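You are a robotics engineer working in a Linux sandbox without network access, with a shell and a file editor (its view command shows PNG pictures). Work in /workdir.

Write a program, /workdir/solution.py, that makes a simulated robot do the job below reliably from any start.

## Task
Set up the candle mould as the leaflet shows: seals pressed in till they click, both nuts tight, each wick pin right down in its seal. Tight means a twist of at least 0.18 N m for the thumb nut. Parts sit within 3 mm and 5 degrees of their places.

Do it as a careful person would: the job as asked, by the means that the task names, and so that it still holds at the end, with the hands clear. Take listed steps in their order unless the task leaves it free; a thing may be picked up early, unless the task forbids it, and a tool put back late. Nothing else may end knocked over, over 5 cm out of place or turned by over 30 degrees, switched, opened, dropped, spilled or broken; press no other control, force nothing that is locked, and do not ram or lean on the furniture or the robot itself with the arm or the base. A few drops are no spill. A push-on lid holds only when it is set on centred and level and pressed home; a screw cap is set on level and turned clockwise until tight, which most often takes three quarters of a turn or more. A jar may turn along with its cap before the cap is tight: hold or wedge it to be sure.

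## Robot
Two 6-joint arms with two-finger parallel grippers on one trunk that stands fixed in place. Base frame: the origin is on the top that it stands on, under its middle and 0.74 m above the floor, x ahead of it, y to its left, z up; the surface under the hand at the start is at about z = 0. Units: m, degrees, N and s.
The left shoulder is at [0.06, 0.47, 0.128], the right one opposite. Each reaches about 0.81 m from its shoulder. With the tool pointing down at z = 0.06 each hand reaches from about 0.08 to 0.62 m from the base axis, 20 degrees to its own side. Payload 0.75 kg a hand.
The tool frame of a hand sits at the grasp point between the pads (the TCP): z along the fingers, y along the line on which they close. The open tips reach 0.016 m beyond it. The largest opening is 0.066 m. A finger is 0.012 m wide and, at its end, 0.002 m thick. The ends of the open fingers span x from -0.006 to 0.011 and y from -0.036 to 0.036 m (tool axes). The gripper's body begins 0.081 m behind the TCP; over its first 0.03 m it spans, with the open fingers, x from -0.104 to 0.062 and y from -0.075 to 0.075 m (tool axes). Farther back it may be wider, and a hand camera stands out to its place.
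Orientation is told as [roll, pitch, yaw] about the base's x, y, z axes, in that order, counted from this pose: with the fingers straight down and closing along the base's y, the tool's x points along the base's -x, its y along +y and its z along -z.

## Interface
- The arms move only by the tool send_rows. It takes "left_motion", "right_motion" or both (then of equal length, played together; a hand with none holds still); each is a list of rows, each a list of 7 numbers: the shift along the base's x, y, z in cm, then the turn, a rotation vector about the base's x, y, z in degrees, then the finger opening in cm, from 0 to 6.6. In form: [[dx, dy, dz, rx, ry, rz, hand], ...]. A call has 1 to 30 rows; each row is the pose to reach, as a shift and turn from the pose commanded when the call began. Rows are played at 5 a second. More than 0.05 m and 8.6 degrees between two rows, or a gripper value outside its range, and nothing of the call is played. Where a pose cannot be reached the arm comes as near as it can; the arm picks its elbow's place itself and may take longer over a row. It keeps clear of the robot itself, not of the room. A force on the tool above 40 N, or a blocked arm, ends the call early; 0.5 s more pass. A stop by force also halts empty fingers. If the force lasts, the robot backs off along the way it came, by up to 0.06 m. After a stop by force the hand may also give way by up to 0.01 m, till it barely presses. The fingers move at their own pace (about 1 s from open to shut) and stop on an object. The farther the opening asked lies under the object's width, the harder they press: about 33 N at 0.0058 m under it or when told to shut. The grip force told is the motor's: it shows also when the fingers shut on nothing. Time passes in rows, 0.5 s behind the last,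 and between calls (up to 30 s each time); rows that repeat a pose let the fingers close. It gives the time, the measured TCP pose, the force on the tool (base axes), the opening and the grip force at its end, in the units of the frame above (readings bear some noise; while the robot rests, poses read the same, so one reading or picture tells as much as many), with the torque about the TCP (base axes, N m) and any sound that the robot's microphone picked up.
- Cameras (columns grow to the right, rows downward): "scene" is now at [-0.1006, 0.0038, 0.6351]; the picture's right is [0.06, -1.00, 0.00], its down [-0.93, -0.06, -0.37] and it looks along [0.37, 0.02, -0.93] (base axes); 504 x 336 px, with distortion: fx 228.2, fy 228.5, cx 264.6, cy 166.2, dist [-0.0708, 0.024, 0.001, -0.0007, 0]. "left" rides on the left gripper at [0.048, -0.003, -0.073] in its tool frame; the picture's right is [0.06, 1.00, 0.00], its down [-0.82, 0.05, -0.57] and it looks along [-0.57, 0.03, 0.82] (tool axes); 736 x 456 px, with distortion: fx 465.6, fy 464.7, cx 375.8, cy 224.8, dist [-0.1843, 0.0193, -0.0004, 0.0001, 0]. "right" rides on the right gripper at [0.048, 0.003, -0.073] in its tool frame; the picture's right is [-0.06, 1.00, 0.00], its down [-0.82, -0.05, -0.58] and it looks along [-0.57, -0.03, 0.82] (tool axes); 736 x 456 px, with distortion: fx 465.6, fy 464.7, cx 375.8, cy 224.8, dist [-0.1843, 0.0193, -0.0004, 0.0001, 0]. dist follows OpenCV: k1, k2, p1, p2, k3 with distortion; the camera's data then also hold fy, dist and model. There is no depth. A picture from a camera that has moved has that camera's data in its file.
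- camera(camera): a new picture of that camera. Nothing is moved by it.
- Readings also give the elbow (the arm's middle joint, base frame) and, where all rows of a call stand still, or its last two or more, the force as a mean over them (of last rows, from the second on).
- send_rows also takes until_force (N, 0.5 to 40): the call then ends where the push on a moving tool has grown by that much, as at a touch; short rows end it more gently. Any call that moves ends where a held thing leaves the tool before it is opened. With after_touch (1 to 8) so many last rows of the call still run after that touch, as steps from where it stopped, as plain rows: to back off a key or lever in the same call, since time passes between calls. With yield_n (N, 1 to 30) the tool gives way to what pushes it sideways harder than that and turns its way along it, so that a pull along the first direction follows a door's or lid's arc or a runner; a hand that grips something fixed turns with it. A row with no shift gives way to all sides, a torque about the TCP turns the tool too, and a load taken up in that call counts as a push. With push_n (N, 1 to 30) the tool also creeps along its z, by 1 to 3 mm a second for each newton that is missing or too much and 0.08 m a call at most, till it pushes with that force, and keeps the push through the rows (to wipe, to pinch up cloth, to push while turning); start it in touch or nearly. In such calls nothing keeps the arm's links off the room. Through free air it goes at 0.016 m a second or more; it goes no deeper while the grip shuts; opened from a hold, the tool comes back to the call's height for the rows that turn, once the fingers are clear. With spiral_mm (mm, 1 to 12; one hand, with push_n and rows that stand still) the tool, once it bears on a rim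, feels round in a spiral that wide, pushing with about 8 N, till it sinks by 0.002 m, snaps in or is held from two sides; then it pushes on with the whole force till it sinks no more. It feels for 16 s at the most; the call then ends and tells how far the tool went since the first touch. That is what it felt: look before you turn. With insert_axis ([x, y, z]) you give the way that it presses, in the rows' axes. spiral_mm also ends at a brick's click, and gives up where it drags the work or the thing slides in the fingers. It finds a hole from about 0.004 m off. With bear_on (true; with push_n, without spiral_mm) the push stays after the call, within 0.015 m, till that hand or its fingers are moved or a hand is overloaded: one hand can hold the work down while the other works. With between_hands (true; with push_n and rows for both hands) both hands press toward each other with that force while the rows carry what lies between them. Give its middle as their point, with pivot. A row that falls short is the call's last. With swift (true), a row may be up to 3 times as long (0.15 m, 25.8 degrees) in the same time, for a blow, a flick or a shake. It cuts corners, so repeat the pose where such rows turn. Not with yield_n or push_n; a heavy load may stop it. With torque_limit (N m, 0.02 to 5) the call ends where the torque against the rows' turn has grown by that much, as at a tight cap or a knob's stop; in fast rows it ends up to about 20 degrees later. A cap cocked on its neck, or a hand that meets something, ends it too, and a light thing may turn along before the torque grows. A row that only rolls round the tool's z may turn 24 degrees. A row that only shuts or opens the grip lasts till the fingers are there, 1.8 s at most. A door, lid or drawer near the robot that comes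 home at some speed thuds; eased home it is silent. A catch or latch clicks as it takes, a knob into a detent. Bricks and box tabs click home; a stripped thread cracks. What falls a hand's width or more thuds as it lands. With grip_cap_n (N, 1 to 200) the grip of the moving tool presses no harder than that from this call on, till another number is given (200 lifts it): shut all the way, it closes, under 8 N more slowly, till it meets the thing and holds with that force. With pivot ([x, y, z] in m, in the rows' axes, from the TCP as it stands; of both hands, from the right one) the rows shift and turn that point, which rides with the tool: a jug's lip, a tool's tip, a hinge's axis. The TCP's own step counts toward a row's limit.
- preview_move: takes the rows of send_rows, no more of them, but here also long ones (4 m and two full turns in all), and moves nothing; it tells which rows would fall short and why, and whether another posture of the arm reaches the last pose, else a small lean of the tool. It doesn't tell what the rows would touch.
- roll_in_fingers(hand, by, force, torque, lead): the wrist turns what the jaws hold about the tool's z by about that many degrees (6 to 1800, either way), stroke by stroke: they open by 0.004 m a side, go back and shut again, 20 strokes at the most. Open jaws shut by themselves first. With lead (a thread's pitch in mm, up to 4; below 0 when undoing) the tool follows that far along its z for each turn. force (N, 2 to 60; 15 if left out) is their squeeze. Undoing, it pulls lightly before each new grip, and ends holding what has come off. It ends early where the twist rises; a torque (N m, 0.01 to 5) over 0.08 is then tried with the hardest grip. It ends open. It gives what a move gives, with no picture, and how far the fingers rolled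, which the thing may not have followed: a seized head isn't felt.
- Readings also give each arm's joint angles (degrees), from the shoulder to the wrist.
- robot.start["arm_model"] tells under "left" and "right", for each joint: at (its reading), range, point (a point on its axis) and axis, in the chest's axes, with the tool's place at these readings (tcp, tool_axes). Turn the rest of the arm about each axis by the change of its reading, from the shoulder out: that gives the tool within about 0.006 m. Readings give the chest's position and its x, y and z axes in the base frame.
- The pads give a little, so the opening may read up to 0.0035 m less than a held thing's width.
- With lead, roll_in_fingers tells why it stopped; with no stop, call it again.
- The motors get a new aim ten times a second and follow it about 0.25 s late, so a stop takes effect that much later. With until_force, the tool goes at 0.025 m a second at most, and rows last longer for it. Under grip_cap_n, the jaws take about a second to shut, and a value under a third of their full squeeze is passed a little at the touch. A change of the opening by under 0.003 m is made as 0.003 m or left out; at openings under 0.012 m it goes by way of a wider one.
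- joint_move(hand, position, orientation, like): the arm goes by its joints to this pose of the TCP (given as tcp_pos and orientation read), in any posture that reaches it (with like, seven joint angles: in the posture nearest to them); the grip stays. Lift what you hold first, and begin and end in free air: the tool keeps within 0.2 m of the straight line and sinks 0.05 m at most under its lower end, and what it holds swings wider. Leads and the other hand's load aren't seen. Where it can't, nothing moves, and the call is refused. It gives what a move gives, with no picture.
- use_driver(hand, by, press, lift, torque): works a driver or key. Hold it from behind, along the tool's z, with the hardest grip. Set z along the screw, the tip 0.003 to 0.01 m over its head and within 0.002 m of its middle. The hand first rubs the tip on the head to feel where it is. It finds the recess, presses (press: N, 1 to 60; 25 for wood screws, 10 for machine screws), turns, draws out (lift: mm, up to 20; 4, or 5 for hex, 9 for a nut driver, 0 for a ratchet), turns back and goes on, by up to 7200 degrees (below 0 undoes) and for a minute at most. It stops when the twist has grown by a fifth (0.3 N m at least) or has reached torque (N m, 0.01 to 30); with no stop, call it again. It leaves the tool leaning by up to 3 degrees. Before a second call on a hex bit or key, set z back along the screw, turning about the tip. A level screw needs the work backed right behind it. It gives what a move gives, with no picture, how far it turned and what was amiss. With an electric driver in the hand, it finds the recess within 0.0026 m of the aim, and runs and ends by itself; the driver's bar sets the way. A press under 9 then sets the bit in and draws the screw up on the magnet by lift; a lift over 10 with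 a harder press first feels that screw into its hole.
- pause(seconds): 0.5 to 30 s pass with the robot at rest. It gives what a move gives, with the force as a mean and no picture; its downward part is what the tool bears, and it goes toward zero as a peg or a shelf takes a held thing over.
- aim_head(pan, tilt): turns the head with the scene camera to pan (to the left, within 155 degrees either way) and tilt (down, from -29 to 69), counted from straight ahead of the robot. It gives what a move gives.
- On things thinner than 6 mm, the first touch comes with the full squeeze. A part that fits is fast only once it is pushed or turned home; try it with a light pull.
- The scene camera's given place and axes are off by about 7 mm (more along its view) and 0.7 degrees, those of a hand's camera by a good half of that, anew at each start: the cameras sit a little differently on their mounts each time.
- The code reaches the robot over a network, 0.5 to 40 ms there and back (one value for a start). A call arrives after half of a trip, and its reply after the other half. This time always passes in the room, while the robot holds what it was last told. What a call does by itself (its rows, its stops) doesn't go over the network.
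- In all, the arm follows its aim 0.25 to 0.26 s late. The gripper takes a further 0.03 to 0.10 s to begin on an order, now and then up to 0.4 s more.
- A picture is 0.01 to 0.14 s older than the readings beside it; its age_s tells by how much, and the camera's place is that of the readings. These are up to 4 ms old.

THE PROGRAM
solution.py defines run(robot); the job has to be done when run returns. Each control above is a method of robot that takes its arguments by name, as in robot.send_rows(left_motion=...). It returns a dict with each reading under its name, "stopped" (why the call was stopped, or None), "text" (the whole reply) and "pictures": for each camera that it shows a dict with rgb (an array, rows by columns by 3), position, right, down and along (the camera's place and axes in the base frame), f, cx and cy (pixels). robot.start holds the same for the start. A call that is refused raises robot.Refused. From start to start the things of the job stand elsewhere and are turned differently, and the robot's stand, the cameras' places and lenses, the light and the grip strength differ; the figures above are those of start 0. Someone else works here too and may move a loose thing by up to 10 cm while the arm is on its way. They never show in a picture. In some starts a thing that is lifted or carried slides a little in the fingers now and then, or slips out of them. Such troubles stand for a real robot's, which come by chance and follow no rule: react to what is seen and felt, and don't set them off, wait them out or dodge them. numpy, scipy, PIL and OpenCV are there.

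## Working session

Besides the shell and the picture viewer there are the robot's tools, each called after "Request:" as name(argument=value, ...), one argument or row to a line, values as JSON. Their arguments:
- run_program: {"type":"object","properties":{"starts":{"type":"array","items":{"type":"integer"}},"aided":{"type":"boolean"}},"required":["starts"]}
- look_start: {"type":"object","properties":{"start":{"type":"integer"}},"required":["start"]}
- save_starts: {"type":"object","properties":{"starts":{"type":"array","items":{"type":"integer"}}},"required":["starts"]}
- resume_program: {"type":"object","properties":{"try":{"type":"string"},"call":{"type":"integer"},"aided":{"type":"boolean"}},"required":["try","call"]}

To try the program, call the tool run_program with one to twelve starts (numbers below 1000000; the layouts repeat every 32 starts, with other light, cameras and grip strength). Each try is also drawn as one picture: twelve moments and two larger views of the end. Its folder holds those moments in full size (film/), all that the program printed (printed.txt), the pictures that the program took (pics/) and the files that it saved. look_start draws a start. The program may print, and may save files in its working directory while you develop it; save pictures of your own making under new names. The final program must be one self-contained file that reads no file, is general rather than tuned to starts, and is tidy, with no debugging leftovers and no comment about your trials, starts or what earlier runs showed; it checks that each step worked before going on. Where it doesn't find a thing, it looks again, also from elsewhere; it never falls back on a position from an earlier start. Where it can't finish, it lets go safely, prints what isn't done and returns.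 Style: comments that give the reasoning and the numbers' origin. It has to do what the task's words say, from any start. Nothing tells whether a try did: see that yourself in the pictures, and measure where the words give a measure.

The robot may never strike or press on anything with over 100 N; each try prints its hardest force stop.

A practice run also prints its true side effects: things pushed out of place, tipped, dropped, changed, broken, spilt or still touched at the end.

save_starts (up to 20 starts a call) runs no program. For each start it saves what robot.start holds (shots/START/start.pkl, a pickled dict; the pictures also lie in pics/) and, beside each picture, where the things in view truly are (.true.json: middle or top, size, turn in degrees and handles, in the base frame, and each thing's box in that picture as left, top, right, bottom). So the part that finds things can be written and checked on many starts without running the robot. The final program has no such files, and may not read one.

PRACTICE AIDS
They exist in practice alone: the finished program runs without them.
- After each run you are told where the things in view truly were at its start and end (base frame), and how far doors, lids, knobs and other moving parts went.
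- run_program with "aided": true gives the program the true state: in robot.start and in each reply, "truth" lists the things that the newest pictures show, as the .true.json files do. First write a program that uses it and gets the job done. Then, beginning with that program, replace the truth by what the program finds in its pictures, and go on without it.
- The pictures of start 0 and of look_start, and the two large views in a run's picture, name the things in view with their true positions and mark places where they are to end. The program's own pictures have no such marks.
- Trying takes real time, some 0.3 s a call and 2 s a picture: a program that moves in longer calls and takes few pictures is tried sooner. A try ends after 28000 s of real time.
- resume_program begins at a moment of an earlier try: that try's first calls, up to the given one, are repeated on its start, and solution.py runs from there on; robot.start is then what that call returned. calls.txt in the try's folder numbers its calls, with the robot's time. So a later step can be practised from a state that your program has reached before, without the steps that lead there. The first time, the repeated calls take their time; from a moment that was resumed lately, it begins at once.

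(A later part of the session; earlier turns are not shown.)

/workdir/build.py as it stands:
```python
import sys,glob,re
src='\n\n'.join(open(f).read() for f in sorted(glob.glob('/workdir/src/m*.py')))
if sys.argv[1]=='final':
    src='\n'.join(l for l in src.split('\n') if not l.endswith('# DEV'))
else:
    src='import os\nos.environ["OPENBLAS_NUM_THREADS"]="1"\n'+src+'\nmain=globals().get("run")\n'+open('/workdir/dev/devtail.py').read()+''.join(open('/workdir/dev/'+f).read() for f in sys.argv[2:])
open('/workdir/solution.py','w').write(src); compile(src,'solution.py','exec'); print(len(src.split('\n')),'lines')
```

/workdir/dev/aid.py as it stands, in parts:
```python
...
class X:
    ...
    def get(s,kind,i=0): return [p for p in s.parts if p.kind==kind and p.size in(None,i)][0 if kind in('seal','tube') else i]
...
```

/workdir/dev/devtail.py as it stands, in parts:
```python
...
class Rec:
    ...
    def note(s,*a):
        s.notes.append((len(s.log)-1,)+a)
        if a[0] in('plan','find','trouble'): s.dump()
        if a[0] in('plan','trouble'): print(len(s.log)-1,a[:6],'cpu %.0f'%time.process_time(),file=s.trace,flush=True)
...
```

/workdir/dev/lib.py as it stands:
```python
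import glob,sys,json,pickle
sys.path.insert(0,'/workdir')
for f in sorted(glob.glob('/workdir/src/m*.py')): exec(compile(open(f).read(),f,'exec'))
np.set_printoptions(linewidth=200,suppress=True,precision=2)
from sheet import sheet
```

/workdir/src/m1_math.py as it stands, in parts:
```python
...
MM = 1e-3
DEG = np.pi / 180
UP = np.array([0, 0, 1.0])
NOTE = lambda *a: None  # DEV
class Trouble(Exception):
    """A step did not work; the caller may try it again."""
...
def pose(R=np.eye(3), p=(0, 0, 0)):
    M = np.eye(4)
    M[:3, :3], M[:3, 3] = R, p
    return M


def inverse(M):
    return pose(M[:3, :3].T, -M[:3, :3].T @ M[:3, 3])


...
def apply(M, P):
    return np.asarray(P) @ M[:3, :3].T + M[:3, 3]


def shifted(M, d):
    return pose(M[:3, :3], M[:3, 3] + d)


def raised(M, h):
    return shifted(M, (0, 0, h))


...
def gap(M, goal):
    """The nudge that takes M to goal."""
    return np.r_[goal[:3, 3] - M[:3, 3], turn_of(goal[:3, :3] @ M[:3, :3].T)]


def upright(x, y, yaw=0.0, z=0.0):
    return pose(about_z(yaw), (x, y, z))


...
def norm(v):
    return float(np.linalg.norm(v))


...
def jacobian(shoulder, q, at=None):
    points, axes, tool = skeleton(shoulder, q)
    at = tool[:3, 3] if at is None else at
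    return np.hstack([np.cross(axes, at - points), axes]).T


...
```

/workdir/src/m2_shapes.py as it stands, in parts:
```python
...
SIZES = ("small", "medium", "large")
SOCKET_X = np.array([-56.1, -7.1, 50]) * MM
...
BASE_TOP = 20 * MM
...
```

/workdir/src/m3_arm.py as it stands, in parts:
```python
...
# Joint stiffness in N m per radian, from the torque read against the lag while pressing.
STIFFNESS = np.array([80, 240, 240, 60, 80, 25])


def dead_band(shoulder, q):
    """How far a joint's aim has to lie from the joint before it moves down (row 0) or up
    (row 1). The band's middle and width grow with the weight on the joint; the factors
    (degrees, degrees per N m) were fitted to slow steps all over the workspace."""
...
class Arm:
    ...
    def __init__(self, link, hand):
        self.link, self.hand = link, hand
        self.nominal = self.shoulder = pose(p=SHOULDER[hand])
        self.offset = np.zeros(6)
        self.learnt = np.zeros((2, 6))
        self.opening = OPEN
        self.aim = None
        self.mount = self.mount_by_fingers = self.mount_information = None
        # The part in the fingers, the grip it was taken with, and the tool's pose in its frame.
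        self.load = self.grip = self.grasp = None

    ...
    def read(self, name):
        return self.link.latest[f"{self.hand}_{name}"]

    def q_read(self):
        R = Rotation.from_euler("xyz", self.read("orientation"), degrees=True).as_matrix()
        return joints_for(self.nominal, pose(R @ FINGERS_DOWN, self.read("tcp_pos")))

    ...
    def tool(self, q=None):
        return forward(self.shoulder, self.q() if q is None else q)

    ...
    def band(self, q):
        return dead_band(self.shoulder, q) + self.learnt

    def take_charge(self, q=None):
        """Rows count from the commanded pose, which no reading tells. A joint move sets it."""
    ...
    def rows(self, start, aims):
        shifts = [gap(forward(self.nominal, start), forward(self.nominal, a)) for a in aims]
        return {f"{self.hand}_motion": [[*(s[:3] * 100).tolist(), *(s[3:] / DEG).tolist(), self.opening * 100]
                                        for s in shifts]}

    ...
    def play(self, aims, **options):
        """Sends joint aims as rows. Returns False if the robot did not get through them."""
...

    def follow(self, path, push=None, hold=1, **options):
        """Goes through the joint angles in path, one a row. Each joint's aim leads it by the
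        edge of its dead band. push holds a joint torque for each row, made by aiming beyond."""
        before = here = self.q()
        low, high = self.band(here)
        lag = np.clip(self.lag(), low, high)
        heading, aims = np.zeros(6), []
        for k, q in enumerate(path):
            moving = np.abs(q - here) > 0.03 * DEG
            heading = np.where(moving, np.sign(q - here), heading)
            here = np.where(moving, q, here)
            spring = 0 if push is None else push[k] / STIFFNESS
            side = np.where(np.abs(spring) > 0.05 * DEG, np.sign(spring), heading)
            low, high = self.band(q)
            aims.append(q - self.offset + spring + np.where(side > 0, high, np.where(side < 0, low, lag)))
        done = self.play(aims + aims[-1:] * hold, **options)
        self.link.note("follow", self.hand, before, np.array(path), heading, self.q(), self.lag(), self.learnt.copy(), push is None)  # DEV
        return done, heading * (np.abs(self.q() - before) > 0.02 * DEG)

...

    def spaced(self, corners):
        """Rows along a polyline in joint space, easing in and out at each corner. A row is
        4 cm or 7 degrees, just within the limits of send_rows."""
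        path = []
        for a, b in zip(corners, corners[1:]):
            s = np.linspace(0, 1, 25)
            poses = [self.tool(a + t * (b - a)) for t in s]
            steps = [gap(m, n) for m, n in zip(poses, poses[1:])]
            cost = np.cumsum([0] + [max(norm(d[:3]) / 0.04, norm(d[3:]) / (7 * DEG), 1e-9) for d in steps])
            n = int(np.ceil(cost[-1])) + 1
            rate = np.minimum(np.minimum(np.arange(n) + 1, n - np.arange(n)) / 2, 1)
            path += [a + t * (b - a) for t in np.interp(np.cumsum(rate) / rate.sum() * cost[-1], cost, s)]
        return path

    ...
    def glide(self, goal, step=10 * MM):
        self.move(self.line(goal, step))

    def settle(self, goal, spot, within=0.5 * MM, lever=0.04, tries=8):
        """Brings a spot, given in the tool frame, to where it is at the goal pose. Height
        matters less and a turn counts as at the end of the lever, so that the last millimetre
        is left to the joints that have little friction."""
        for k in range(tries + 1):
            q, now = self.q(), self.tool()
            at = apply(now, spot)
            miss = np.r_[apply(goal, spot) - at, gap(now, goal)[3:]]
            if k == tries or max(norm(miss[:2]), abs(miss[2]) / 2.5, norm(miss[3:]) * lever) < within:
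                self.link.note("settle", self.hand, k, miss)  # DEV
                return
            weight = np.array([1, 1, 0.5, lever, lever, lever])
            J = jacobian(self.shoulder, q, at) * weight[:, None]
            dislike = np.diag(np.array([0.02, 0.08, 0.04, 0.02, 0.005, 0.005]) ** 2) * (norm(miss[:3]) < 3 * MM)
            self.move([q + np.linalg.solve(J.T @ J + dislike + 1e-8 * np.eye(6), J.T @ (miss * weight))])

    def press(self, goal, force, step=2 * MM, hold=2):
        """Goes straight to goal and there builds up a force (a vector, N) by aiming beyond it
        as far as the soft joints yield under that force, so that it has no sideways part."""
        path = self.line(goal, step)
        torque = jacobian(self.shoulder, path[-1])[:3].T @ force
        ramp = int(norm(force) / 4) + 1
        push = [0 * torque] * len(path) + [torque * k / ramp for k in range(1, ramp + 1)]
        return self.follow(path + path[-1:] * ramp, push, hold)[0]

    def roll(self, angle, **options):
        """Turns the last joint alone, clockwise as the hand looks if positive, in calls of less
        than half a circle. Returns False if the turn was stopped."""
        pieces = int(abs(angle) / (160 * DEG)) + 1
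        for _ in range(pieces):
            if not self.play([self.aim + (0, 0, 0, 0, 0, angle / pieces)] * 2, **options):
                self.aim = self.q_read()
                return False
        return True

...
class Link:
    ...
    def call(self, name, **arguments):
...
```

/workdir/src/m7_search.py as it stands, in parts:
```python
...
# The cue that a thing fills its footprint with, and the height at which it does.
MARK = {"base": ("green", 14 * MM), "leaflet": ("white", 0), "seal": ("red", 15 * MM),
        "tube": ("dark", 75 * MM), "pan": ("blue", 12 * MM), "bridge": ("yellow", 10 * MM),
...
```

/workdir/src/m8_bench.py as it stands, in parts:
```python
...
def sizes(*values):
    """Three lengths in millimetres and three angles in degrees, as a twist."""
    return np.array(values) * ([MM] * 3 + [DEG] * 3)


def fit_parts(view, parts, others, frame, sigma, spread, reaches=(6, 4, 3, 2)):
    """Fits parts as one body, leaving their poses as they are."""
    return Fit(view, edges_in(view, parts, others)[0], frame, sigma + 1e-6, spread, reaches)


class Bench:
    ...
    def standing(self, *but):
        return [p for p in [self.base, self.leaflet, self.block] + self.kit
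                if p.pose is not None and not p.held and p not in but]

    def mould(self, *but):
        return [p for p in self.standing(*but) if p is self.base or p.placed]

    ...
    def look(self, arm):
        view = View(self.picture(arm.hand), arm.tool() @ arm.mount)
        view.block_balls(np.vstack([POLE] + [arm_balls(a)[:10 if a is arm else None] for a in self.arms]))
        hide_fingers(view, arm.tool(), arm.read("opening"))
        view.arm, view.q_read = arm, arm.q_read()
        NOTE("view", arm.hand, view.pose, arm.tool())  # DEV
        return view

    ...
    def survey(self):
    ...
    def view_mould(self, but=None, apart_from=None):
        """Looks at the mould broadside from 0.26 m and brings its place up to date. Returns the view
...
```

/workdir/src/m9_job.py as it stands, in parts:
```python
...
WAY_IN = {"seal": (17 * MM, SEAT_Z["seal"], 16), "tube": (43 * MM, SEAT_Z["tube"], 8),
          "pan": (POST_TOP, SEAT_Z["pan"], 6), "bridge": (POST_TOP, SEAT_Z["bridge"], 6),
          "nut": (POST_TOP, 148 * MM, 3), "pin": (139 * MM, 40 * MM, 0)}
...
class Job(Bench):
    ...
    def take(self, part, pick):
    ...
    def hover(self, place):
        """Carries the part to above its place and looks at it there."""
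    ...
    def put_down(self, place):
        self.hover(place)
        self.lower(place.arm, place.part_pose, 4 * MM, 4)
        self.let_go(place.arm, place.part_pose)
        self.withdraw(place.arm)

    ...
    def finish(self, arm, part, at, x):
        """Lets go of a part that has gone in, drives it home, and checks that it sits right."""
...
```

```bash
cd /workdir && cat src/m9_job.py; cat dev/devtail.py
```

```text
# ---------------------------------------------------------------------------
# The job
# ---------------------------------------------------------------------------

# For each kind: the height of its underside where it can first touch the mould, the height at
# which it is let go, and the push in N that seats it. A nut is let go on the tip of its post. A
# pin is let go 14 mm high, where the fingers still clear the bridge, and then pushed down.
WAY_IN = {"seal": (17 * MM, SEAT_Z["seal"], 16), "tube": (43 * MM, SEAT_Z["tube"], 8),
          "pan": (POST_TOP, SEAT_Z["pan"], 6), "bridge": (POST_TOP, SEAT_Z["bridge"], 6),
          "nut": (POST_TOP, 148 * MM, 3), "pin": (139 * MM, 40 * MM, 0)}
LIFT = 45 * MM
HOVER = 15 * MM
NUT_PITCH = 1.25 * MM
# Where to aim when a part has failed to go in, in steps of 2.5 mm. x is the way that the
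# hand's camera looks, along which it judges least well.
SECOND_AIMS = [(0, 0), (0, 0), (1, 0), (-1, 0), (0, 1), (0, -1), (2, 0), (-2, 0)]


class Plan:
    """pick is None for a part already in hand. If not final, place is a spot on the table at
    which the part changes hands or grips."""

    def __init__(self, cost, pick, place, final):
        self.cost, self.pick, self.place, self.final = cost, pick, place, final


class Job(Bench):

    # ----- planning

    def free_spots(self, part, room, goal):
        """Poses at which the part could be set down, those on its way to the goal first."""
        places = TABLE[::14, ::14][self.area[::14, ::14]]
        detour = [norm(p - part.pose[:3, 3]) + 1.5 * norm(p - goal[:3, 3]) for p in places]
        for place in places[np.argsort(detour)]:
            for yaw in [0] if part.round else range(0, 360, 30):
                if place[0] > 0.08 and room.has_space(part, upright(*place[:2], yaw * DEG)):
                    yield upright(*place[:2], yaw * DEG)

    def plan(self, part, x, aside=False):
        """The easiest way to get the part to its seat, x along the base."""
        entry, release, _ = WAY_IN[part.kind]
        goal, room = self.base.pose @ upright(x, 0, 0, release), self.room(part)

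        def usable(hands, at, rise, taking):
            found = {(arm, grip): best_station(arm, grip, part, at, room, grip.wide if taking else grip.loose, rise)
                     for arm, grip in hands}
            return {hand: station for hand, station in found.items() if station}

        def pairs(picks, places, final):
            return sorted((Plan(hand[1].cost + place.cost + (picks[hand].cost if picks[hand] else 0), picks[hand], place, final)
                           for hand, place in places.items() if hand in picks), key=lambda plan: plan.cost)

        def holds(hands):
            held = {(arm, arm.grip): None for arm in self.arms if arm.load is part}
            return held or usable(hands, part.pose, LIFT, True)

        rise = entry - release + HOVER
        seats = usable(itertools.product(self.arms, grips_of(part)), goal, rise, False)
        picks = holds(seats)
        plans = [] if aside else pairs(picks, usable(picks, goal, rise, False) if part.held else seats, True)
        # A cost over 10 means gaps of a few millimetres; a change of grip is safer than that.
        if part.kind != "pin" and not (plans and plans[0].cost < 10):
            picks = holds(itertools.product(self.arms, grips_of(part, relay=True)))
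            seats = dict(sorted(seats.items(), key=lambda item: item[1].cost + item[0][1].cost)[:8])
            relays = []
            for spot in self.free_spots(part, room, goal) if picks else []:
                onward = pairs(usable(seats, spot, LIFT, True), seats, True)
                for plan in pairs(picks, usable(picks, spot, LIFT, False), False)[:3] if onward else []:
                    plan.cost += onward[0].cost + 5
                    relays.append(plan)
                if len(relays) > 20:
                    break
            plans = sorted(plans + relays, key=lambda plan: plan.cost)
        for plan in plans[:20]:
            if (plan.pick is None or plan.pick.is_allowed()) and plan.place.is_allowed():
                return plan
        raise Trouble(f"no grip gets the {part.name} to its seat")

    # ----- taking up

    def lookout(self, pick):
        """Above the part and, if the fingers lean forward, back far enough for the camera to see it."""
        arm, room = pick.arm, self.room()
        pinch, backward = apply(pick.tool, PINCH), np.cross(pick.tool[:3, 1], -UP)
        options = []
        for up, back in itertools.product((LIFT, 0.065, 0.09), (0, 0.02, 0.04, 0.06)):
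            tool = shifted(pick.tool, up * UP + back * backward)
            q, ray = arm.reach(tool), apply(inverse(tool @ arm.mount), pinch)
            if q is not None:
                # The picture's upper edge is at a slope of 0.5.
                unseen = max(-ray[1] / ray[2] - 0.25, 0)
                tight = max(10 * MM - room.clearance(arm, q, Body(pick.grip.wide)), 0)
                options.append((up + back + unseen + 20 * tight, q))
        return min(options, key=lambda option: option[0])[1]

    def measure(self, part, view):
        """The pose at which a close view shows a loose part, or None if it isn't there."""
        found = []
        for flip in (0,) if part.round else (0, np.pi):
            seen = copy.copy(part)
            seen.pose = part.pose @ pose(about_z(flip))
            turning = 0 if part.round else 3
            for spread in (sizes(9, 9, 3, 0, 0, turning), np.zeros(6)):
                frame = pose(p=apply(seen.pose, part.height * UP))
                fit = fit_parts(view, [seen], self.standing(part), frame, sizes(5, 5, 2, 0, 0, turning), spread)
                seen.pose = fit.motion @ seen.pose
            found.append((fit.support, seen.pose))
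            NOTE("measure", part.name, flip, fit.support, fit.count, seen.pose, part.pose)  # DEV
        support, at = max(found, key=lambda item: item[0])
        return at if support > BORNE_OUT else None

    def take(self, part, pick):
        arm, grip = pick.arm, pick.grip
        arm.opening = grip.wide
        self.go(arm, self.lookout(pick))
        seen, before = self.measure(part, self.look(arm)), part.pose
        if seen is None:
            self.find_again(part)
            raise Trouble(f"the {part.name} was not where it had been seen")
        # A height that seems wrong is the arm's error, so it counts for this grip alone.
        part.pose = upright(*seen[:2, 3], yaw_of(seen), before[2, 3])
        q = arm.reach(part.pose @ inverse(before) @ pick.tool)
        if q is None or norm(gap(before, seen)[3:]) > 1 or self.room(part).clearance(arm, q, Body(grip.wide)) < MM:
            raise Trouble(f"the {part.name} needs another grip")
        at = seen @ inverse(before) @ pick.part_pose
        tool = at @ grip.pose
        arm.glide(raised(tool, LIFT))
        arm.move(arm.line(raised(tool, 12 * MM), 10 * MM) + arm.line(tool, 4 * MM, raised(tool, 12 * MM)))
        arm.settle(tool, PINCH, 0.7 * MM)
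        arm.set_fingers(0)
        # The pads give by up to 3.5 mm, and a seal squashes by an eighth.
        short = grip.width - arm.read("opening")
        NOTE("grip", part.name, short, arm.read("grip_force"), at, arm.tool())  # DEV
        if not -2 * MM < short < 4 * MM + grip.width / 6 * (part.kind == "seal"):
            arm.set_fingers(grip.wide)
            self.withdraw(arm)
            raise Trouble(f"the fingers did not close on the {part.name}")
        arm.load, arm.grip, arm.grasp, part.held = part, copy.copy(grip), inverse(at) @ arm.tool(), True
        arm.glide(raised(tool, LIFT), 6 * MM)

    # ----- setting down

    def fit_grasp(self, arm, view):
        """How the part sits in the fingers: much as it was taken, unless it has clearly slid along
        the pads or swung about them."""
        part, tool = arm.load, arm.tool()
        if part.kind == "seal":
            part.squash = min(1, (arm.read("opening") + 0.5 * MM) / (2 * part.r - 5.4 * MM))
        swing = 0.7 if part.round else 2
        found = []
        for bonus, sigma, spread in ((0.1, sizes(1.5, 1, 1.5, 1, swing, 1), sizes(3, 1.5, 3, 0, 0, 0)),
                                     (0.0, sizes(6, 1, 6, 1, 8, 1), sizes(12, 1.5, 12, 0, 16, 0))):
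            part.pose = tool @ inverse(arm.grasp)
            for _ in range(1 + (not bonus)):
                fit = fit_parts(view, [part], [], tool @ pose(p=PINCH), sigma, spread)
                part.pose, spread = fit.motion @ part.pose, spread / 6
            found.append((fit.support + bonus, part.pose))
            NOTE("grasp", part.name, fit.support, fit.count, untwist(inverse(tool @ pose(p=PINCH)) @ part.pose @ arm.grasp @ pose(p=PINCH)), part.pose)  # DEV
        support, part.pose = max(found, key=lambda item: item[0])
        if support < BORNE_OUT:
            part.pose = tool @ inverse(arm.grasp)
        arm.grasp = arm.grip.pose = inverse(part.pose) @ tool

    def hover(self, place):
        """Carries the part to above its place and looks at it there."""
        arm = place.arm
        q = joints_for(arm.shoulder, raised(place.part_pose @ arm.grasp, place.rise))
        if q is None:
            raise Trouble(f"out of the {arm.hand} arm's reach")
        self.go(arm, q)
        view = self.look(arm)
        self.fit_grasp(arm, view)
        return view

    def lower(self, arm, at, entry, push):
        """Lowers the held part to the pose `at`. It is lined up 4 mm above `entry`, the height over
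        that pose at which it can first touch, and goes on in stages so that it never bears hard
        on something that blocks it. Returns whether it got down."""
        part, tool = arm.load, at @ arm.grasp
        if arm.reach(tool) is None or self.room(part).clearance(arm, arm.reach(tool), Body(arm.grip.width)) < -MM:
            raise Trouble(f"the {part.name} sits too badly in the fingers")
        above = raised(tool, entry + 4 * MM)
        arm.glide(above, 5 * MM)
        arm.settle(above, inverse(arm.grasp)[:3, 3], 0.4 * MM, 0.04 if part.round else 0.09)
        for height in np.arange(entry - 8 * MM, 4 * MM, -22 * MM):
            done, _ = arm.follow(arm.line(raised(tool, height), 3 * MM))
            NOTE("stage", part.name, height, gap(raised(tool, height), arm.tool()), arm.read("force"))  # DEV
            if not done or arm.tool()[2, 3] > tool[2, 3] + height + 4 * MM:
                return False
        done = arm.press(tool, -push * UP)
        NOTE("stage", part.name, 0, gap(tool, arm.tool()), arm.read("force"))  # DEV
        return done and arm.tool()[2, 3] < tool[2, 3] + 3 * MM

    def withdraw(self, arm):
        path = self.room().way_up(arm, arm.q(), Body(OPEN))[1:]
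        if path:
            arm.move(arm.line(arm.tool(path[0]), 4 * MM) + path[1:])

    def let_go(self, arm, at):
        """The push is taken off first, or the hand would drop as the fingers open."""
        part = arm.load
        arm.follow([arm.q()], hold=0)
        arm.set_fingers(arm.grip.loose)
        arm.load, part.held, part.pose, part.squash = None, False, at, 1.0

    def put_down(self, place):
        self.hover(place)
        self.lower(place.arm, place.part_pose, 4 * MM, 4)
        self.let_go(place.arm, place.part_pose)
        self.withdraw(place.arm)

    def mould_is_gone(self):
        support, weight, at = appraise(self.base, self.base.pose, [self.overview()], self.standing())
        NOTE("gone", support, weight, gap(self.base.pose, at))  # DEV
        return weight > 0.05 and (support < 0.3 or norm(gap(self.base.pose, at)[:2]) > 6 * MM)

    def put_in(self, place, misses):
        """Brings the held part into the mould. Returns the pose at which it sits there as the arm
        reckons, or None if it didn't go in and is back above."""
        arm, part = place.arm, place.arm.load
        entry, release, push = WAY_IN[part.kind]
        view = self.hover(place)
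        frame = raised(place.part_pose, entry - release)
        fit = fit_parts(view, self.mould(), self.standing() + [part], frame, sizes(1.5, 1.5, 0.7, 0.05, 0.05, 0.4),
                        sizes(4, 4, 0, 0, 0, 1))
        NOTE("local", part.name, fit.support, fit.count, gap(frame, fit.motion @ frame))  # DEV
        seen = fit.support > BORNE_OUT and fit.count > 30
        if not seen and self.mould_is_gone():
            self.find_mould()
            raise Trouble("the mould has been moved")
        at = (fit.motion if seen else np.eye(4)) @ place.part_pose
        at = at @ pose(p=(*(2.5 * MM * np.array(SECOND_AIMS[misses % len(SECOND_AIMS)])), 0))
        heard = len(self.link.sounds)
        down = self.lower(arm, at, entry - release, push)
        if part.kind == "seal":
            for harder in (24, 32):
                if "snap" not in self.link.sounds[heard:]:
                    arm.press(at @ arm.grasp, -harder * UP)
            down = "snap" in self.link.sounds[heard:]
        if down:
            return at
        arm.glide(raised(at @ arm.grasp, place.rise), 6 * MM)
        return None

    # ----- nuts and pins

    def wrench(self, arm):
        """Turns a seated nut on in steps of 2 degrees. The reading includes up to 0.1 N m of the
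        joint's friction, so 0.32 leaves more than the 0.18 asked; from about 0.55 the mould would
        turn along. Returns False if the nut turns on freely or the joint runs out."""
        tight, start = False, arm.aim[5]
        while not tight and arm.aim[5] < min(start + 50 * DEG, 170 * DEG):
            arm.roll(2 * DEG)
            tight = arm.read("torque")[2] > 0.32
            NOTE("wrench", arm.q_read()[5], arm.read("torque")[2])  # DEV
        arm.roll(arm.q_read()[5] - arm.aim[5])
        return tight

    def screw_down(self, arm, nut, at):
        """Strokes of 308 degrees, with the nut on the last joint's axis. About nine bring it down."""
        height = at[2, 3]
        for _ in range(14):
            # The fingertips stay 3.5 mm above the nut's underside, and so above the bridge.
            q = joints_for(arm.shoulder, pose(FINGERS_DOWN, (*at[:2, 3], height + 19.5 * MM)))
            if arm.aim is None:
                arm.take_charge()
            arm.roll(-155 * DEG - arm.aim[5])
            arm.settle(arm.tool(np.r_[q[:5], arm.q()[5]]), (0, 0, 10 * MM), 0.7 * MM)
            arm.set_fingers(0)
            if abs(arm.read("opening") - 26.5 * MM) > 3 * MM:
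                arm.set_fingers(36 * MM)
                return False
            begun = arm.q()[5]
            free = arm.roll(308 * DEG, torque_limit=0.1)
            height = max(height - NUT_PITCH * (arm.q()[5] - begun) / (2 * np.pi), SEAT_Z["nut"])
            NOTE("stroke", free, height, arm.q()[5] - begun, arm.read("torque"), arm.read("opening"))  # DEV
            tight = not free and self.wrench(arm)
            arm.set_fingers(36 * MM)
            if tight:
                nut.pose[2, 3] = height
                return True
        return False

    def poke(self, part, force):
        """Pushes a part that stands high in the mould down with the shut fingertips."""
        room = self.room(part)
        options = [best_station(arm, poke, part, part.pose, room, 0, 25 * MM) for arm in self.arms for poke in pokes_of(part)]
        options = sorted(filter(None, options), key=lambda s: s.cost + s.grip.cost + norm(s.arm.tool()[:3, 3] - s.tool[:3, 3]) * 4)
        station = next((s for s in options[:6] if s.is_allowed()), None)
        if station is None:
            raise Trouble(f"no finger gets at the {part.name}")
        arm, above = station.arm, raised(station.tool, 20 * MM)
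        arm.opening = 0
        self.go(arm, arm.reach(above))
        arm.settle(raised(station.tool, 16 * MM), (0, 0, 16 * MM), 0.7 * MM)
        arm.press(station.tool, -force * UP, 1.5 * MM)
        NOTE("poke", gap(station.tool, arm.tool()), arm.read("force"))  # DEV
        arm.glide(above)

    # ----- checking

    def excess_height(self, part):
        """How much higher than its pose in the mould the part is seen, or None if it isn't seen
        there from either of two places."""
        view = None
        for _ in range(2):
            view, displaced = self.view_mould(part, view)
            if displaced is None:
                self.find_mould()
                continue
            seen = copy.copy(part)
            seen.pose = displaced @ part.pose
            fit = fit_parts(view, [seen], self.standing(part), pose(p=seen.middle()), sizes(0.8, 0.8, 6, 0.3, 0.3, 0.3),
                            sizes(1.5, 1.5, 12, 0, 0, 0))
            NOTE("seated", part.name, fit.support, fit.count, fit.x)  # DEV
            if fit.support > BORNE_OUT:
                return fit.x[2]
        return None

    def finish(self, arm, part, at, x):
        """Lets go of a part that has gone in, drives it home, and checks that it sits right."""
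        self.let_go(arm, self.base.pose @ upright(x, 0, 0, at[2, 3]))
        part.placed = True
        home = part.kind != "nut" or self.screw_down(arm, part, at)
        self.withdraw(arm)
        part.pose[2, 3] = SEAT_Z[part.kind]
        if part.kind == "pin":
            self.poke(part, 4)
        excess = self.excess_height(part)
        if home and excess is not None and abs(excess) < 2.5 * MM:
            return
        part.placed = False
        if excess is None:
            self.find_again(part)
        else:
            part.pose = raised(part.pose, excess)
        raise Trouble(f"the {part.name} does not sit right")

    def recover(self):
        """After a stop: forgets a part that has left the fingers, and gets the hands into free air."""
        for arm in self.arms:
            if arm.load:
                self.link.call("pause", seconds=1.5)
                if arm.read("opening") < arm.grip.width * 0.6:
                    part, arm.load = arm.load, None
                    part.held, part.squash = False, 1.0
                    part.pose = arm.tool() @ inverse(arm.grasp)
                    self.find_again(part)

    def install(self, part, x):
        misses, aside = 0, False
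        for _ in range(16):
            try:
                if part.pose is None:
                    self.find_again(part)
                plan = self.plan(part, x, aside and part.held)
                NOTE("plan", part.name, plan.cost, plan.final, plan.place.arm.hand, plan.place.grip.lean, plan.place.part_pose)  # DEV
                aside = False
                if plan.pick:
                    self.take(part, plan.pick)
                if not plan.final:
                    self.put_down(plan.place)
                    continue
                at = self.put_in(plan.place, misses)
                if at is not None:
                    return self.finish(plan.place.arm, part, at, x)
                misses += 1
                if self.view_mould()[1] is None:
                    self.find_mould()
            except Trouble as trouble:
                print(f"{part.name}: {trouble}")
                NOTE("trouble", str(trouble))  # DEV
                self.recover()
        raise Trouble(f"the {part.name} could not be put in")

    def easiest(self, jobs):
        costs = []
        for job in jobs if len(jobs) > 1 else []:
            try:
                costs.append(self.plan(*job).cost)
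            except Trouble:
                costs.append(np.inf)
            if costs[-1] < 3:
                break
        return jobs[int(np.argmin(costs or [0]))]

    def step(self, kind):
        """One step of the leaflet. Within it, whatever is easiest goes first, which also makes
        room for the rest."""
        while True:
            loose = [p for p in self.kit if p.kind == kind and not p.placed]
            if not loose:
                return
            filled = [apply(inverse(self.base.pose), p.middle())[0] for p in self.kit if p.kind == kind and p.placed]
            empty = [x for x in {"nut": (-POST_X, POST_X), "pin": SOCKET_X[::-1]}.get(kind, (0,))
                     if all(abs(x - other) > 0.02 for other in filled)]
            # The hand comes from the small end with the pins, so the far ones go in first.
            jobs = [(p, x) for p in loose for x in ([SOCKET_X[p.size]] if p.r else empty[:1 if kind == "pin" else 2])]
            self.install(*self.easiest(jobs))

    def clear_hands(self):
        for arm in self.arms:
            self.park(arm)


def run(robot):
    job = Job(robot)
    try:
        job.survey()
        for kind in ("seal", "tube", "pan", "bridge", "nut", "pin"):
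            job.step(kind)
        print("The mould is set up.")
    except Trouble as trouble:
        print(f"Stopped: {trouble}. Not done: {', '.join(p.name for p in job.kit if not p.placed)}.")
    job.clear_hands()

# ---- development wrapper ----
import pickle, time, traceback, os, sys
np.set_printoptions(linewidth=250,suppress=True,precision=2)
class Rec:
    def __init__(s,r):
        s.r=r; s.start=r.start; s.Refused=r.Refused; s.log=[('start',{},s.slim(r.start))]; s.notes=[]; s.trace=open('trace.txt','w')
    def slim(s,r):
        r={k:v for k,v in r.items() if k!='text'}
        if r.get('pictures'): r['pictures']={c:{k:v for k,v in p.items() if k!='rgb'} for c,p in r['pictures'].items()}
        return r
    def dump(s):
        pickle.dump((s.log,s.notes),open('log.pkl','wb'))
    def note(s,*a):
        s.notes.append((len(s.log)-1,)+a)
        if a[0] in('plan','find','trouble'): s.dump()
        if a[0] in('plan','trouble'): print(len(s.log)-1,a[:6],'cpu %.0f'%time.process_time(),file=s.trace,flush=True)
    def __getattr__(s,name):
        f=getattr(s.r,name)
        def g(**k):
            try: r=f(**k)
            except s.Refused as e: s.log.append((name,k,{'refused':str(e)})); print('REFUSED',name,e); raise
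            s.log.append((name,k,s.slim(r)))
            if r.get('stopped') and 'torque grew' not in r['stopped']: print('  [%d]'%(len(s.log)-1),r['stopped'][:150])
            if r.get('heard') and r['heard']!='snap': print('  [%d] heard'%(len(s.log)-1),r['heard'])
            return r
        return g
def run(robot):
    global NOTE
    rec=Rec(robot); t=time.time(); NOTE=rec.note
    try: main(rec)
    except Exception: traceback.print_exc(file=sys.stdout)
    finally:
        rec.dump(); print('real %.0f cpu %.0f calls %d'%(time.time()-t,time.process_time(),len(rec.log)))
```

```bash
cd /workdir && ls dev runs && cat dev/an.py && cat dev/s8.py dev/r1.py dev/s5.py
```

```text
dev:
aid.py
an.py
c1.py
c2.py
c3.py
c4.py
c5.py
c6.py
cal020.pkl
cal3.pkl
calib.pkl
chk.py
chk2.py
devtail.py
e1.py
e2.py
e3.py
explib.py
feas.py
fing0.py
fing1.py
fitbase.py
fiterr.py
fric.py
fric2.py
geo1.py
h1.py
h2.py
h3.py
h4.py
hull.py
kfit.py
kin.py
lagfit.py
lib.py
off.py
p1.py
p1a.txt
p1b.txt
p2.py
plot.py
probe.pkl
probe.py
probe2.py
probe3.py
r1.py
r2.py
s1.py
s2.py
s3.py
s4.py
s5.py
s6.py
s7.py
s8.py
sights.pkl
t.py
t2.py
t3.py
t4.py
t4b.py
t5.py
t6.py
truth.pkl
vis0.py
x1.py
x10.py
x2.py
x3.py
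x4.py
x5.py
x6.py
x7.py
x8.py
x9.py

runs:
002_start1
004_start5
005_start3
006_start3
007_start3
008_start3
008_start36
009_start3
009_start40
010_start3
011_start3
011_start40
012_start3
013_start3
014_start3
015_start3
016_start3
017_start3
018_start3
019_start3
020_start0
020_start1
020_start12
020_start14
020_start20
020_start25
020_start30
020_start4
020_start7
020_start8
021_start12
021_start3
022_start3
023_start3
024_start3
from lib import *
exec(open('/workdir/dev/aid.py').read().split('RISE=')[0])
class Run:
    def __init__(s,name):
        s.dir=glob.glob(f'/workdir/runs/{name}')[0]; s.log,s.notes=pickle.load(open(s.dir+'/log.pkl','rb')); s.files={}
        for cam in('scene','left','right'):
            F=sorted(glob.glob(f'{s.dir}/pics/*_{cam}.png'),key=lambda f:int(f.split('/')[-1].split('_')[0])); I=[i for i,e in enumerate(s.log) if cam in (e[2].get('pictures') or {})]
            s.files.update({(i,cam):f for i,f in zip(I,F)})
    def truth(s,i):
        T=s.log[i][2].get('truth') or []; return T if isinstance(T,list) else T['things']
    def reading(s,i):
        while 'left_tcp_pos' not in s.log[i][2]: i-=1
        return s.log[i][2]
    def picture(s,i):
        cam,p=next(iter(s.log[i][2]['pictures'].items())); return cam,{**p,'rgb':cv2.imread(s.files[i,cam])[:,:,::-1].copy()}
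    def view(s,i):
        cam,p=s.picture(i); n=next(n for n in s.notes if n[0]==i and n[1]=='view'); v=View(p,n[3]); v.tool=n[4]; v.cam=cam; v.i=i
        if cam!='scene': v.opening=s.reading(i)[cam+'_opening']; hide_fingers(v,v.tool,v.opening)
        return v
    def gauge(s):
        c=[n for n in s.notes if n[1]=='calibration']
        if not c: return np.eye(4)
        for i in range(len(s.log)):
            b=[p for p in parts_from_truth(s.truth(i)) if p.kind=='base']
            if b: return c[-1][4]@inverse(b[0].pose)
        return np.eye(4)
def tw(x): return '(%s|%s)'%(' '.join('%.1f'%v for v in x[:3]/MM),' '.join('%.1f'%v for v in x[3:]/DEG))
def timeline(r,lo=0,hi=99999,skip=()):
    G=inverse(r.gauge())
    def versus(i,name,at):
        while i>0 and not r.truth(i): i-=1
        kind,size=next((v for k,v in NAMES.items() if Part(*v).name==name),(None,None))
        if kind is None: return ''
        m=apply(G@at,(0,0,Part(kind,size).height/2)); T=[t for t in r.truth(i) if NAMES.get(t['name'])==(kind,size)]
        if not T: return 'no truth'
        t=min(T,key=lambda t:norm(m-t['centre'])); return 'err %s tilt %.1f/%s'%(((m-t['centre'])/MM).round(1),tilt_of(at)/DEG,t['tilt'])
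    for n in r.notes:
        i,k,a=n[0],n[1],n[2:]
        if not lo<=i<=hi or k in skip or k in('follow','offer','view'): continue
        t='%d %.0fs %s'%(i,r.reading(i)['time'],k)
        if k=='settle': print(t,a[1],tw(a[2]))
        elif k=='calibration': print(t,' '.join('%s%.1f/%.2f'%(h[0],m,s) for h,m,s in a[0]),[(o/DEG).round(1).tolist() for o,_,_ in a[1]])
        elif k=='find': print(t,'missing',a[0],'hints',np.round(a[1],2).tolist())
        elif k=='plan': print('==',t,a[0],'cost %.1f'%a[1],*a[2:5],a[5][:3,3].round(3))
        elif k=='measure': print(t,a[0],'flip %.0f sup %.2f n %d'%a[1:4],'moved',tw(gap(a[5],a[4])),versus(i,a[0],a[4]))
        elif k=='grip': print(t,a[0],'short %.1f F %.0f'%(a[1]/MM,a[2]))
        elif k=='grasp': print(t,'sup %.2f n %d'%a[1:3],tw(a[3]),versus(i,a[0],a[4]))
        elif k=='local': print(t,'sup %.2f n %d'%a[1:3],tw(a[3]))
        elif k=='stage': print(t,'%.0f'%(a[1]/MM),tw(a[2]),a[3],r.log[i][2].get('heard',''))
        elif k=='mould': print(t,tw(a[0]),'sup %.2f n %d'%a[1:3])
        elif k=='seated': print(t,a[0],'sup %.2f n %d'%a[1:3],tw(a[3]))
        elif k=='gone': print(t,'%.2f w %.2f'%a[:2],tw(a[2]))
        elif k=='poke': print(t,tw(a[0]),a[1])
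        elif k=='wrench': print(t,'%.0f %.2f'%(a[0]/DEG,a[1]),end='; ')
        elif k=='stroke': print(t,a[0],'z %.1f turn %.0f'%(a[1]/MM,a[2]/DEG),*a[3:])
        else: print(t,*a)
def pics(r,idx,cols=3,scale=.7,out='/workdir/v/a.png'):
    ims=[]
    for i in idx:
        cam,p=r.picture(i); im=cv2.resize((255*(p['rgb'][:,:,::-1]/255.)**.75).astype(np.uint8),(736,456)); cv2.putText(im,'%d %s'%(i,cam),(4,20),0,.7,(0,255,255),2); ims.append(im)
    sheet(ims,cols,out,scale)
if __name__=='__main__':
    r=Run(sys.argv[1]); a=[int(x) for x in sys.argv[2:4]]; timeline(r,*a,skip=sys.argv[4].split(',') if len(sys.argv)>4 else ())
from an import *
np.set_printoptions(linewidth=250,suppress=True,precision=1,floatmode='fixed',sign=' ')
for name in ('021_start12','021_start3'):
    r=Run(name); cal=[n for n in r.notes if n[1]=='calibration'][-1]
    print([untwist(inverse(pose(p=SHOULDER[h]))@s)/sizes(1,1,1,1,1,1) for h,(o,s,m) in zip(SHOULDER,cal[3])])
    G=r.gauge()
    acc={}
    for n in r.notes:
        if n[1]!='view' or n[2]=='scene' or n[0]<=cal[0] or n[0]>400: continue
        i=n[0]; v=r.view(i); j=i
        while not r.truth(j): j-=1
        P=parts_from_truth(r.truth(j))
        for p in P: p.pose=G@p.pose
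        for p in P:
            if p.kind in('leaflet','block','base') or norm(p.middle()-v.tool[:3,3])<.04 or norm(p.middle()-v.pose[:3,3])>.4: continue
            p.placed=p.pose[2,3]>.012 and p.kind!='pin'
            if p.kind in('pan','bridge'):
                pass
            e,share=edges_in(v,[p],P)
            if share<.6: continue
            f=Fit(v,e,pose(p=p.middle()),sizes(4,4,4,.01,.01,1),sizes(4,4,0,0,0,0))
            if f.support>.6:
                key=(p.name,)+tuple(np.round(p.middle()*200)); W=np.linalg.inv(np.linalg.inv(f.information+np.eye(6))+np.diag(sizes(.5,.5,.5,.1,.1,.1)**2))
                acc.setdefault(key,[]).append((W,f.x,p.placed))
    for key,L in acc.items():
        H=sum(W for W,_,_ in L)+np.diag(sizes(10,10,10,.01,.01,1)**-2); x=np.linalg.solve(H,sum(W@x for W,x,_ in L)); s=np.sqrt(np.diag(np.linalg.inv(H)))
        if s[2]<.8*MM: print('%-14s'%key[0],L[0][2],len(L),x[:3]/MM,'sz %.1f'%(s[2]/MM))
from c4 import *
D=dict(lx=115.2,ly=40.1,top=17.5,cr=17.5,sz=17.5,r0=17.8,r1=21.8,r2=25.8,x0=-56.1,x1=-7.05,x2=50,px=98,pr=4,tz=152,tr=3.5,fz=15.,fr=0.)
def E(D,eye,sel=None):
    """rows with a fixed count; sel fixes the visibility"""
    out=[]; slab=Box((-D['lx'],D['lx']),(-D['ly'],D['ly']),(0,D['top']),8); posts=[Cylinder(D['pr']*MM,.02,.152,s*D['px']*MM) for s in(-1,1)]
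    out.append(('green',outline(slab,eye)))
    P,o=slab.loop(); f=((eye-P)*o).sum(1)>0
    out.append(('any',edge_rows(P+D['cr']*MM*UP,np.cross(UP,o),P.mean(0))[f]))
    R=[]
    for k in range(3):
        a=np.arange(48)*2*np.pi/48; o=np.c_[np.cos(a),np.sin(a),0*a]; P=o*D['r%d'%k]*MM+(D['x%d'%k]*MM,0,D['sz']*MM); R.append(edge_rows(P,np.cross(UP,o),P-o*MM))
    out.append(('shade',np.vstack(R)))
    out.append(('any',np.vstack([flanks(Cylinder(p.r,.03,.149,p.x),eye) for p in posts])))
    R=[]
    for p in posts:
        a=np.arange(16)*2*np.pi/16; o=np.c_[np.cos(a),np.sin(a),0*a]; P=o*D['tr']*MM+(p.x,0,D['tz']*MM); far=((eye-(p.x,0,0))*o).sum(1)<0; R.append(edge_rows(P,np.cross(UP,o),P-o*MM)[far])
    out.append(('any',np.vstack(R)))
    return out,posts
items=[]
for s in CAL:
    for v,parts in views020(s):
        b=[p for p in parts if p.kind=='base'][0]
        if v.shows(apply(b.pose,b.solids[0].loop()[0])).mean()>.55 and norm(b.middle()-v.pose[:3,3])<.4: items.append([v,b.pose.copy(),b.pose.copy(),[p for p in parts if p is not b]])
print(len(items))
keys=sys.argv[1].split(','); sig=sizes(*eval(sys.argv[2]))
for it in range(4):
    H=np.zeros((len(keys),)*2); g=np.zeros(len(keys)); sups=[]; X=[]
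    for item in items:
        v,at,at0,rest=item; eye=apply(inverse(at0),v.pose[:3,3]); e,posts=E(D,eye)
        sel=[v.shows(apply(at0,r[:,:3]),rest)&~np.any([p.hides(r[:,:3],eye,1.5*MM)&(k<3) for p in posts],0) for k,(c,r) in enumerate(e)]
        if min(m.sum() for m in sel[:4])<3: continue
        ed=[(c,carried(r[m],at0)) for (c,r),m in zip(e,sel) if m.any()]
        f=Fit(v,ed,at0,sig,sizes(3,3,0,0,0,0),(4,3,2,2)); uv,n,J=f.lay(); J=(J*n[:,:,None]).sum(1); M=f.motion@at0
        res=((f.found-uv)*n).sum(1); K=[]
        for k in keys:
            e2,_=E({**D,k:D[k]+.001},eye); P=np.vstack([r[m] for (c,r),m in zip(e2,sel) if m.any()])[:,:3]
            K.append(((v.project(apply(M,P))-uv)*n).sum(1)/.001)
        K=np.array(K).T; w=f.w; A=np.c_[J,K]; HH=A.T@(A*w[:,None]); gg=A.T@(w*res); HH[:6,:6]+=np.diag(sig**-2); gg[:6]-=f.x/sig**2
        S=np.linalg.solve(HH[:6,:6],np.c_[HH[:6,6:],gg[:6]]); H+=HH[6:,6:]-HH[6:,:6]@S[:,:-1]; g+=gg[6:]-HH[6:,:6]@S[:,-1]
        if len(f.supports)==5: sups.append(f.supports)
        X.append(f.x/sizes(1,1,1,1,1,1))
    d=np.linalg.solve(H+np.eye(len(keys))*.01,g); sd=np.sqrt(np.diag(np.linalg.inv(H+np.eye(len(keys))*.01)))
    for k,x in zip(keys,d): D[k]+=x
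    print(' '.join('%s %.2f'%(k,D[k]) for k in keys),np.mean(sups,0),np.mean(X,0))
print(sd)
from an import *
r=Run(sys.argv[1]); lo,hi=map(int,sys.argv[2:4]); names=sys.argv[4].split(',')
for i in range(lo,hi+1):
    name,k,R=r.log[i]
    if 'time' not in R: continue
    h=[h for h in('left','right') if h+'_motion' in k or k.get('hand')==h or k.get('camera')==h]; h=h[0] if h else 'left'
    R2=r.reading(i)
    print(i,name[:6],h[0],R2[h+'_tcp_pos'],R2[h+'_force'],R2[h+'_torque'][2],R2[h+'_opening'],R.get('heard',''),(R.get('stopped') or '')[:30],[(t['centre'],t['tilt'],t['yaw']) for t in r.truth(i) if any(n in t['name'] for n in names)])
```

```bash
cd /workdir && python3 - <<'E'
import re
def sub(f,a,b,n=1):
    s=open(f).read(); assert s.count(a)>=1,(f,a); open(f,'w').write(s.replace(a,b) if n==0 else s.replace(a,b,n))
f='src/m3_arm.py'
sub(f,"        self.learnt = np.zeros((2, 6))\n","")
sub(f,"return dead_band(self.shoulder, q) + self.learnt","return dead_band(self.shoulder, q)")
s=open(f).read()
a=s.index("    def follow(self"); b=s.index("    def spaced(")
s=s[:a]+'''    def follow(self, path, push=None, ending=(0,), **options):
        """Goes through the joint angles in path, one a row. Each joint's aim leads it by the
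        edge of its dead band. push holds a joint torque for each row, made by aiming beyond.
        The rows of `ending` repeat the last pose, rolled by so many degrees."""
        here = self.q()
        low, high = self.band(here)
        lag = np.clip(self.lag(), low, high)
        heading, aims = np.zeros(6), []
        for k, q in enumerate(path):
            moving = np.abs(q - here) > 0.03 * DEG
            heading = np.where(moving, np.sign(q - here), heading)
            here = np.where(moving, q, here)
            spring = 0 if push is None else push[k] / STIFFNESS
            side = np.where(np.abs(spring) > 0.05 * DEG, np.sign(spring), heading)
            low, high = self.band(q)
            aims.append(q - self.offset + spring + np.where(side > 0, high, np.where(side < 0, low, lag)))
        return self.play(aims + [aims[-1] + roll * DEG * ROLL for roll in ending], **options)

    def move(self, path, ending=(0,)):
        """follow in free air."""
        if not self.follow(path, ending=ending):
            raise Trouble(f"the {self.hand} arm was stopped")
        if self.aim is None:
            self.take_charge(path[-1])

'''+s[b:]
a=s.index("    def settle("); b=s.index("    def press(")
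s=s[:a]+'''    def settle(self, goal, spot, within=0.5 * MM, lever=0.04, tries=4):
        """Brings a spot, given in the tool frame, to where it is at the goal pose. Height matters
        less, and a turn counts as at the end of the lever. Small steps are made without the
        shoulder, which has the most friction."""
        weight = np.array([1, 1, 0.3, lever, lever, lever])
        for k in range(tries + 1):
            q, now = self.q(), self.tool()
            at = apply(now, spot)
            miss = np.r_[apply(goal, spot) - at, gap(now, goal)[3:]] * weight
            if k == tries or max(norm(miss[:2]), abs(miss[2]), norm(miss[3:])) < within:
                self.link.note("settle", self.hand, k, miss / weight)  # DEV
                return
            J = jacobian(self.shoulder, q, at) * weight[:, None]
            for used in (np.arange(6) != 1, np.ones(6)):
                step = np.linalg.solve((J * used).T @ (J * used) + 1e-5 * np.eye(6), (J * used).T @ miss)
                if norm(miss - J @ step) < 0.7 * within:
                    break
            self.move([q + step], SHAKE)

'''+s[b:]
s=s.replace("return self.follow(path + path[-1:] * ramp, push, hold)[0]","return self.follow(path + path[-1:] * ramp, push, (0,) * hold)")
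s=s.replace("self.aim + (0, 0, 0, 0, 0, angle / pieces)","self.aim + angle / pieces * ROLL")
s=s.replace('''STIFFNESS = np.array([80, 240, 240, 60, 80, 25])
''','''STIFFNESS = np.array([80, 240, 240, 60, 80, 25])
ROLL = np.eye(6)[5]
# The controller passes over changes of aim under about 2 mm and half a degree. A small roll
# to and fro makes it work the pose out afresh.
SHAKE = (1.5, -1.5, 1.5, 0, 0)
''')
s=s.replace('''    def roll(self, angle''','''    def feel(self, width, force):
        """The controller's spiral search, pressing straight down."""
        q = self.q()
        down = jacobian(self.nominal, q - self.offset)[:3] @ np.linalg.solve(jacobian(self.shoulder, q), np.r_[-UP, 0, 0, 0])
        aim = self.q_read() if self.aim is None else self.aim
        reply = self.link.call("send_rows", **self.rows(aim, [aim] * 5), push_n=force, spiral_mm=width / MM,
                               insert_axis=(down / norm(down)).tolist())
        self.aim = None
        return reply

    def roll(self, angle''')
open(f,'w').write(s)
f='src/m9_job.py'
sub(f,'"seal": (17 * MM,','"seal": (BASE_TOP,')
sub(f,"done, _ = arm.follow(","done = arm.follow(")
sub(f,"arm.follow([arm.q()], hold=0)","arm.follow([arm.q()], ending=())")
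sub('src/m7_search.py','("green", 14 * MM)','("green", 16 * MM)')
E
cat > dev/x2.py <<'E'

def main(robot):
    job = Job(robot); job.survey()
    rng=np.random.default_rng(int(abs(job.base.pose[0,3])*1e6))
    for part in [p for p in job.kit if p.kind=='seal']:
      for attempt in range(3):
        try:
            plan=job.plan(part,SOCKET_X[part.size])
            NOTE("plan", part.name, plan.cost, plan.final, plan.place.arm.hand, plan.place.grip.lean, plan.place.part_pose)
            if plan.pick: job.take(part,plan.pick)
            if not plan.final: job.put_down(plan.place); continue
            place=plan.place; arm=place.arm
            entry, release, push = WAY_IN[part.kind]
            view = job.hover(place)
            frame = raised(place.part_pose, entry - release)
            fit = fit_parts(view, job.mould(), job.standing() + [part], frame, sizes(1.5, 1.5, 0.7, 0.05, 0.05, 0.4), sizes(4, 4, 0, 0, 0, 1))
            NOTE("local", part.name, fit.support, fit.count, gap(frame, fit.motion @ frame))
            a=rng.uniform(0,6.28); off=2.2*MM*np.array([np.cos(a),np.sin(a),0])*(attempt==0)
            at=shifted(fit.motion@place.part_pose,off); tool=at@arm.grasp
            above=raised(tool,entry-release+3*MM)
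            arm.glide(above,5*MM); arm.settle(above,inverse(arm.grasp)[:3,3],.4*MM)
            job.look(arm)
            def rel():
                T={t['name']:t for t in job.link.latest['truth']} if isinstance(job.link.latest['truth'],list) else {t['name']:t for t in job.link.latest['truth']['things']}
                s=[t for n,t in T.items() if SIZES[part.size] in n and 'seal' in n]; b=[t for n,t in T.items() if 'base' in n]
                if not s or not b: return None
                B=upright(*b[0]['centre'][:2],b[0]['yaw']*DEG)
                return (apply(inverse(B),s[0]['centre'])-(SOCKET_X[part.size],0,0.0285))/MM,s[0]['tilt'],np.array(b[0]['centre'][:2])*1000,b[0]['yaw']
            print(part.name,arm.hand,place.grip.lean,'off',(job.base.pose[:3,:3].T@off/MM)[:2],'before',rel())
            t=job.link.latest['time']
            r=arm.feel(4*MM,18)
            print('   after',rel(),r.get('heard'),'%.0fs'%(r['time']-t),r[arm.hand+'_force'],{k:v for k,v in r.items() if not k.startswith(('left_','right_','chest','head','truth','text','pictures','time'))})
            if r.get('heard')=='snap':
                job.finish(arm,part,at,SOCKET_X[part.size]); break
            arm.glide(raised(at@arm.grasp,place.rise),6*MM)
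            job.view_mould()
        except Trouble as e: print('trouble',e)
      if part.held: break
E
python3 build.py dev x2.py; cat dev/aid.py | head -30
```

```text
2118 lines

DQ={'left':np.radians([-.13,.02,.04,0,-.31,-4.76]),'right':np.radians([.98,.27,-.04,-2.21,-.57,1.81])}
NAMES={'small seal':('seal',0),'medium seal':('seal',1),'large seal':('seal',2),'small mould tube':('tube',0),'medium mould tube':('tube',1),'large mould tube':('tube',2),'pouring pan':('pan',None),'wick bridge':('bridge',None),'thumb nut':('nut',None),'wick pin':('pin',None),'mould base':('base',None)}
def parts_from_truth(things):
    P=[]
    for t in things:
        if t['name'] in NAMES:
            P.append(Part(*NAMES[t['name']],at=upright(*t['centre'][:2],t['yaw']*DEG,t['foot_top_z'][0])))
        if t['name']=='mould leaflet' and t['centre'][1]>-.4:
            P.append(Part('leaflet',at=upright(*t['centre'][:2],t['yaw']*DEG)@pose(about_x(-30*DEG),(0,-.095,0))))
    pins=[t['centre'] for t in things if t['name']=='wick pin' and t['foot_top_z'][0]==.005]
    if len(pins)==3 and not any(p.kind=='base' for p in P):
        c=np.mean(pins,0); P.append(Part('base',at=upright(round((c[0]-.131-.005)/.05)*.05+.005,round((c[1]-.27-.02)/.05)*.05+.02,-90*DEG)))
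    b=[p for p in P if p.kind=='base']
    if b: P.append(Part('block',at=upright(b[0].pose[0,3]+.131,b[0].pose[1,3]+.27,-90*DEG)))
    return P
RISE={'seal':20*MM,'tube':30*MM,'pan':65*MM,'bridge':42*MM,'nut':27*MM,'pin':128*MM}
class X:
    def __init__(s,robot):
        s.link=Link(robot); s.arms={h:Arm(s.link,h) for h in SHOULDER}
        for h,a in s.arms.items(): a.offset=DQ[h]
        s.parts=parts_from_truth(pickle.load(open('/workdir/dev/truth.pkl','rb'))[3]); s.base=s.get('base')
    def get(s,kind,i=0): return [p for p in s.parts if p.kind==kind and p.size in(None,i)][0 if kind in('seal','tube') else i]
    def seat(s,kind,i=0):
        x=SOCKET_X[i] if kind in('seal','tube','pin') else (i*2-1)*POST_X if kind=='nut' else 0
        return s.base.pose@upright(x,0,0,SEAT_Z[kind])
    def room(s,but=None): return Room([p for p in s.parts if p is not but])
    def parkq(s,a): return a.reach(pose(leaning(0,0),(0.3,SHOULDER[a.hand][1],0.32)))
    def go(s,a,q,body,but=None):
        r=s.room(but).route(a,a.q(),q,body); a.travel(r)
```

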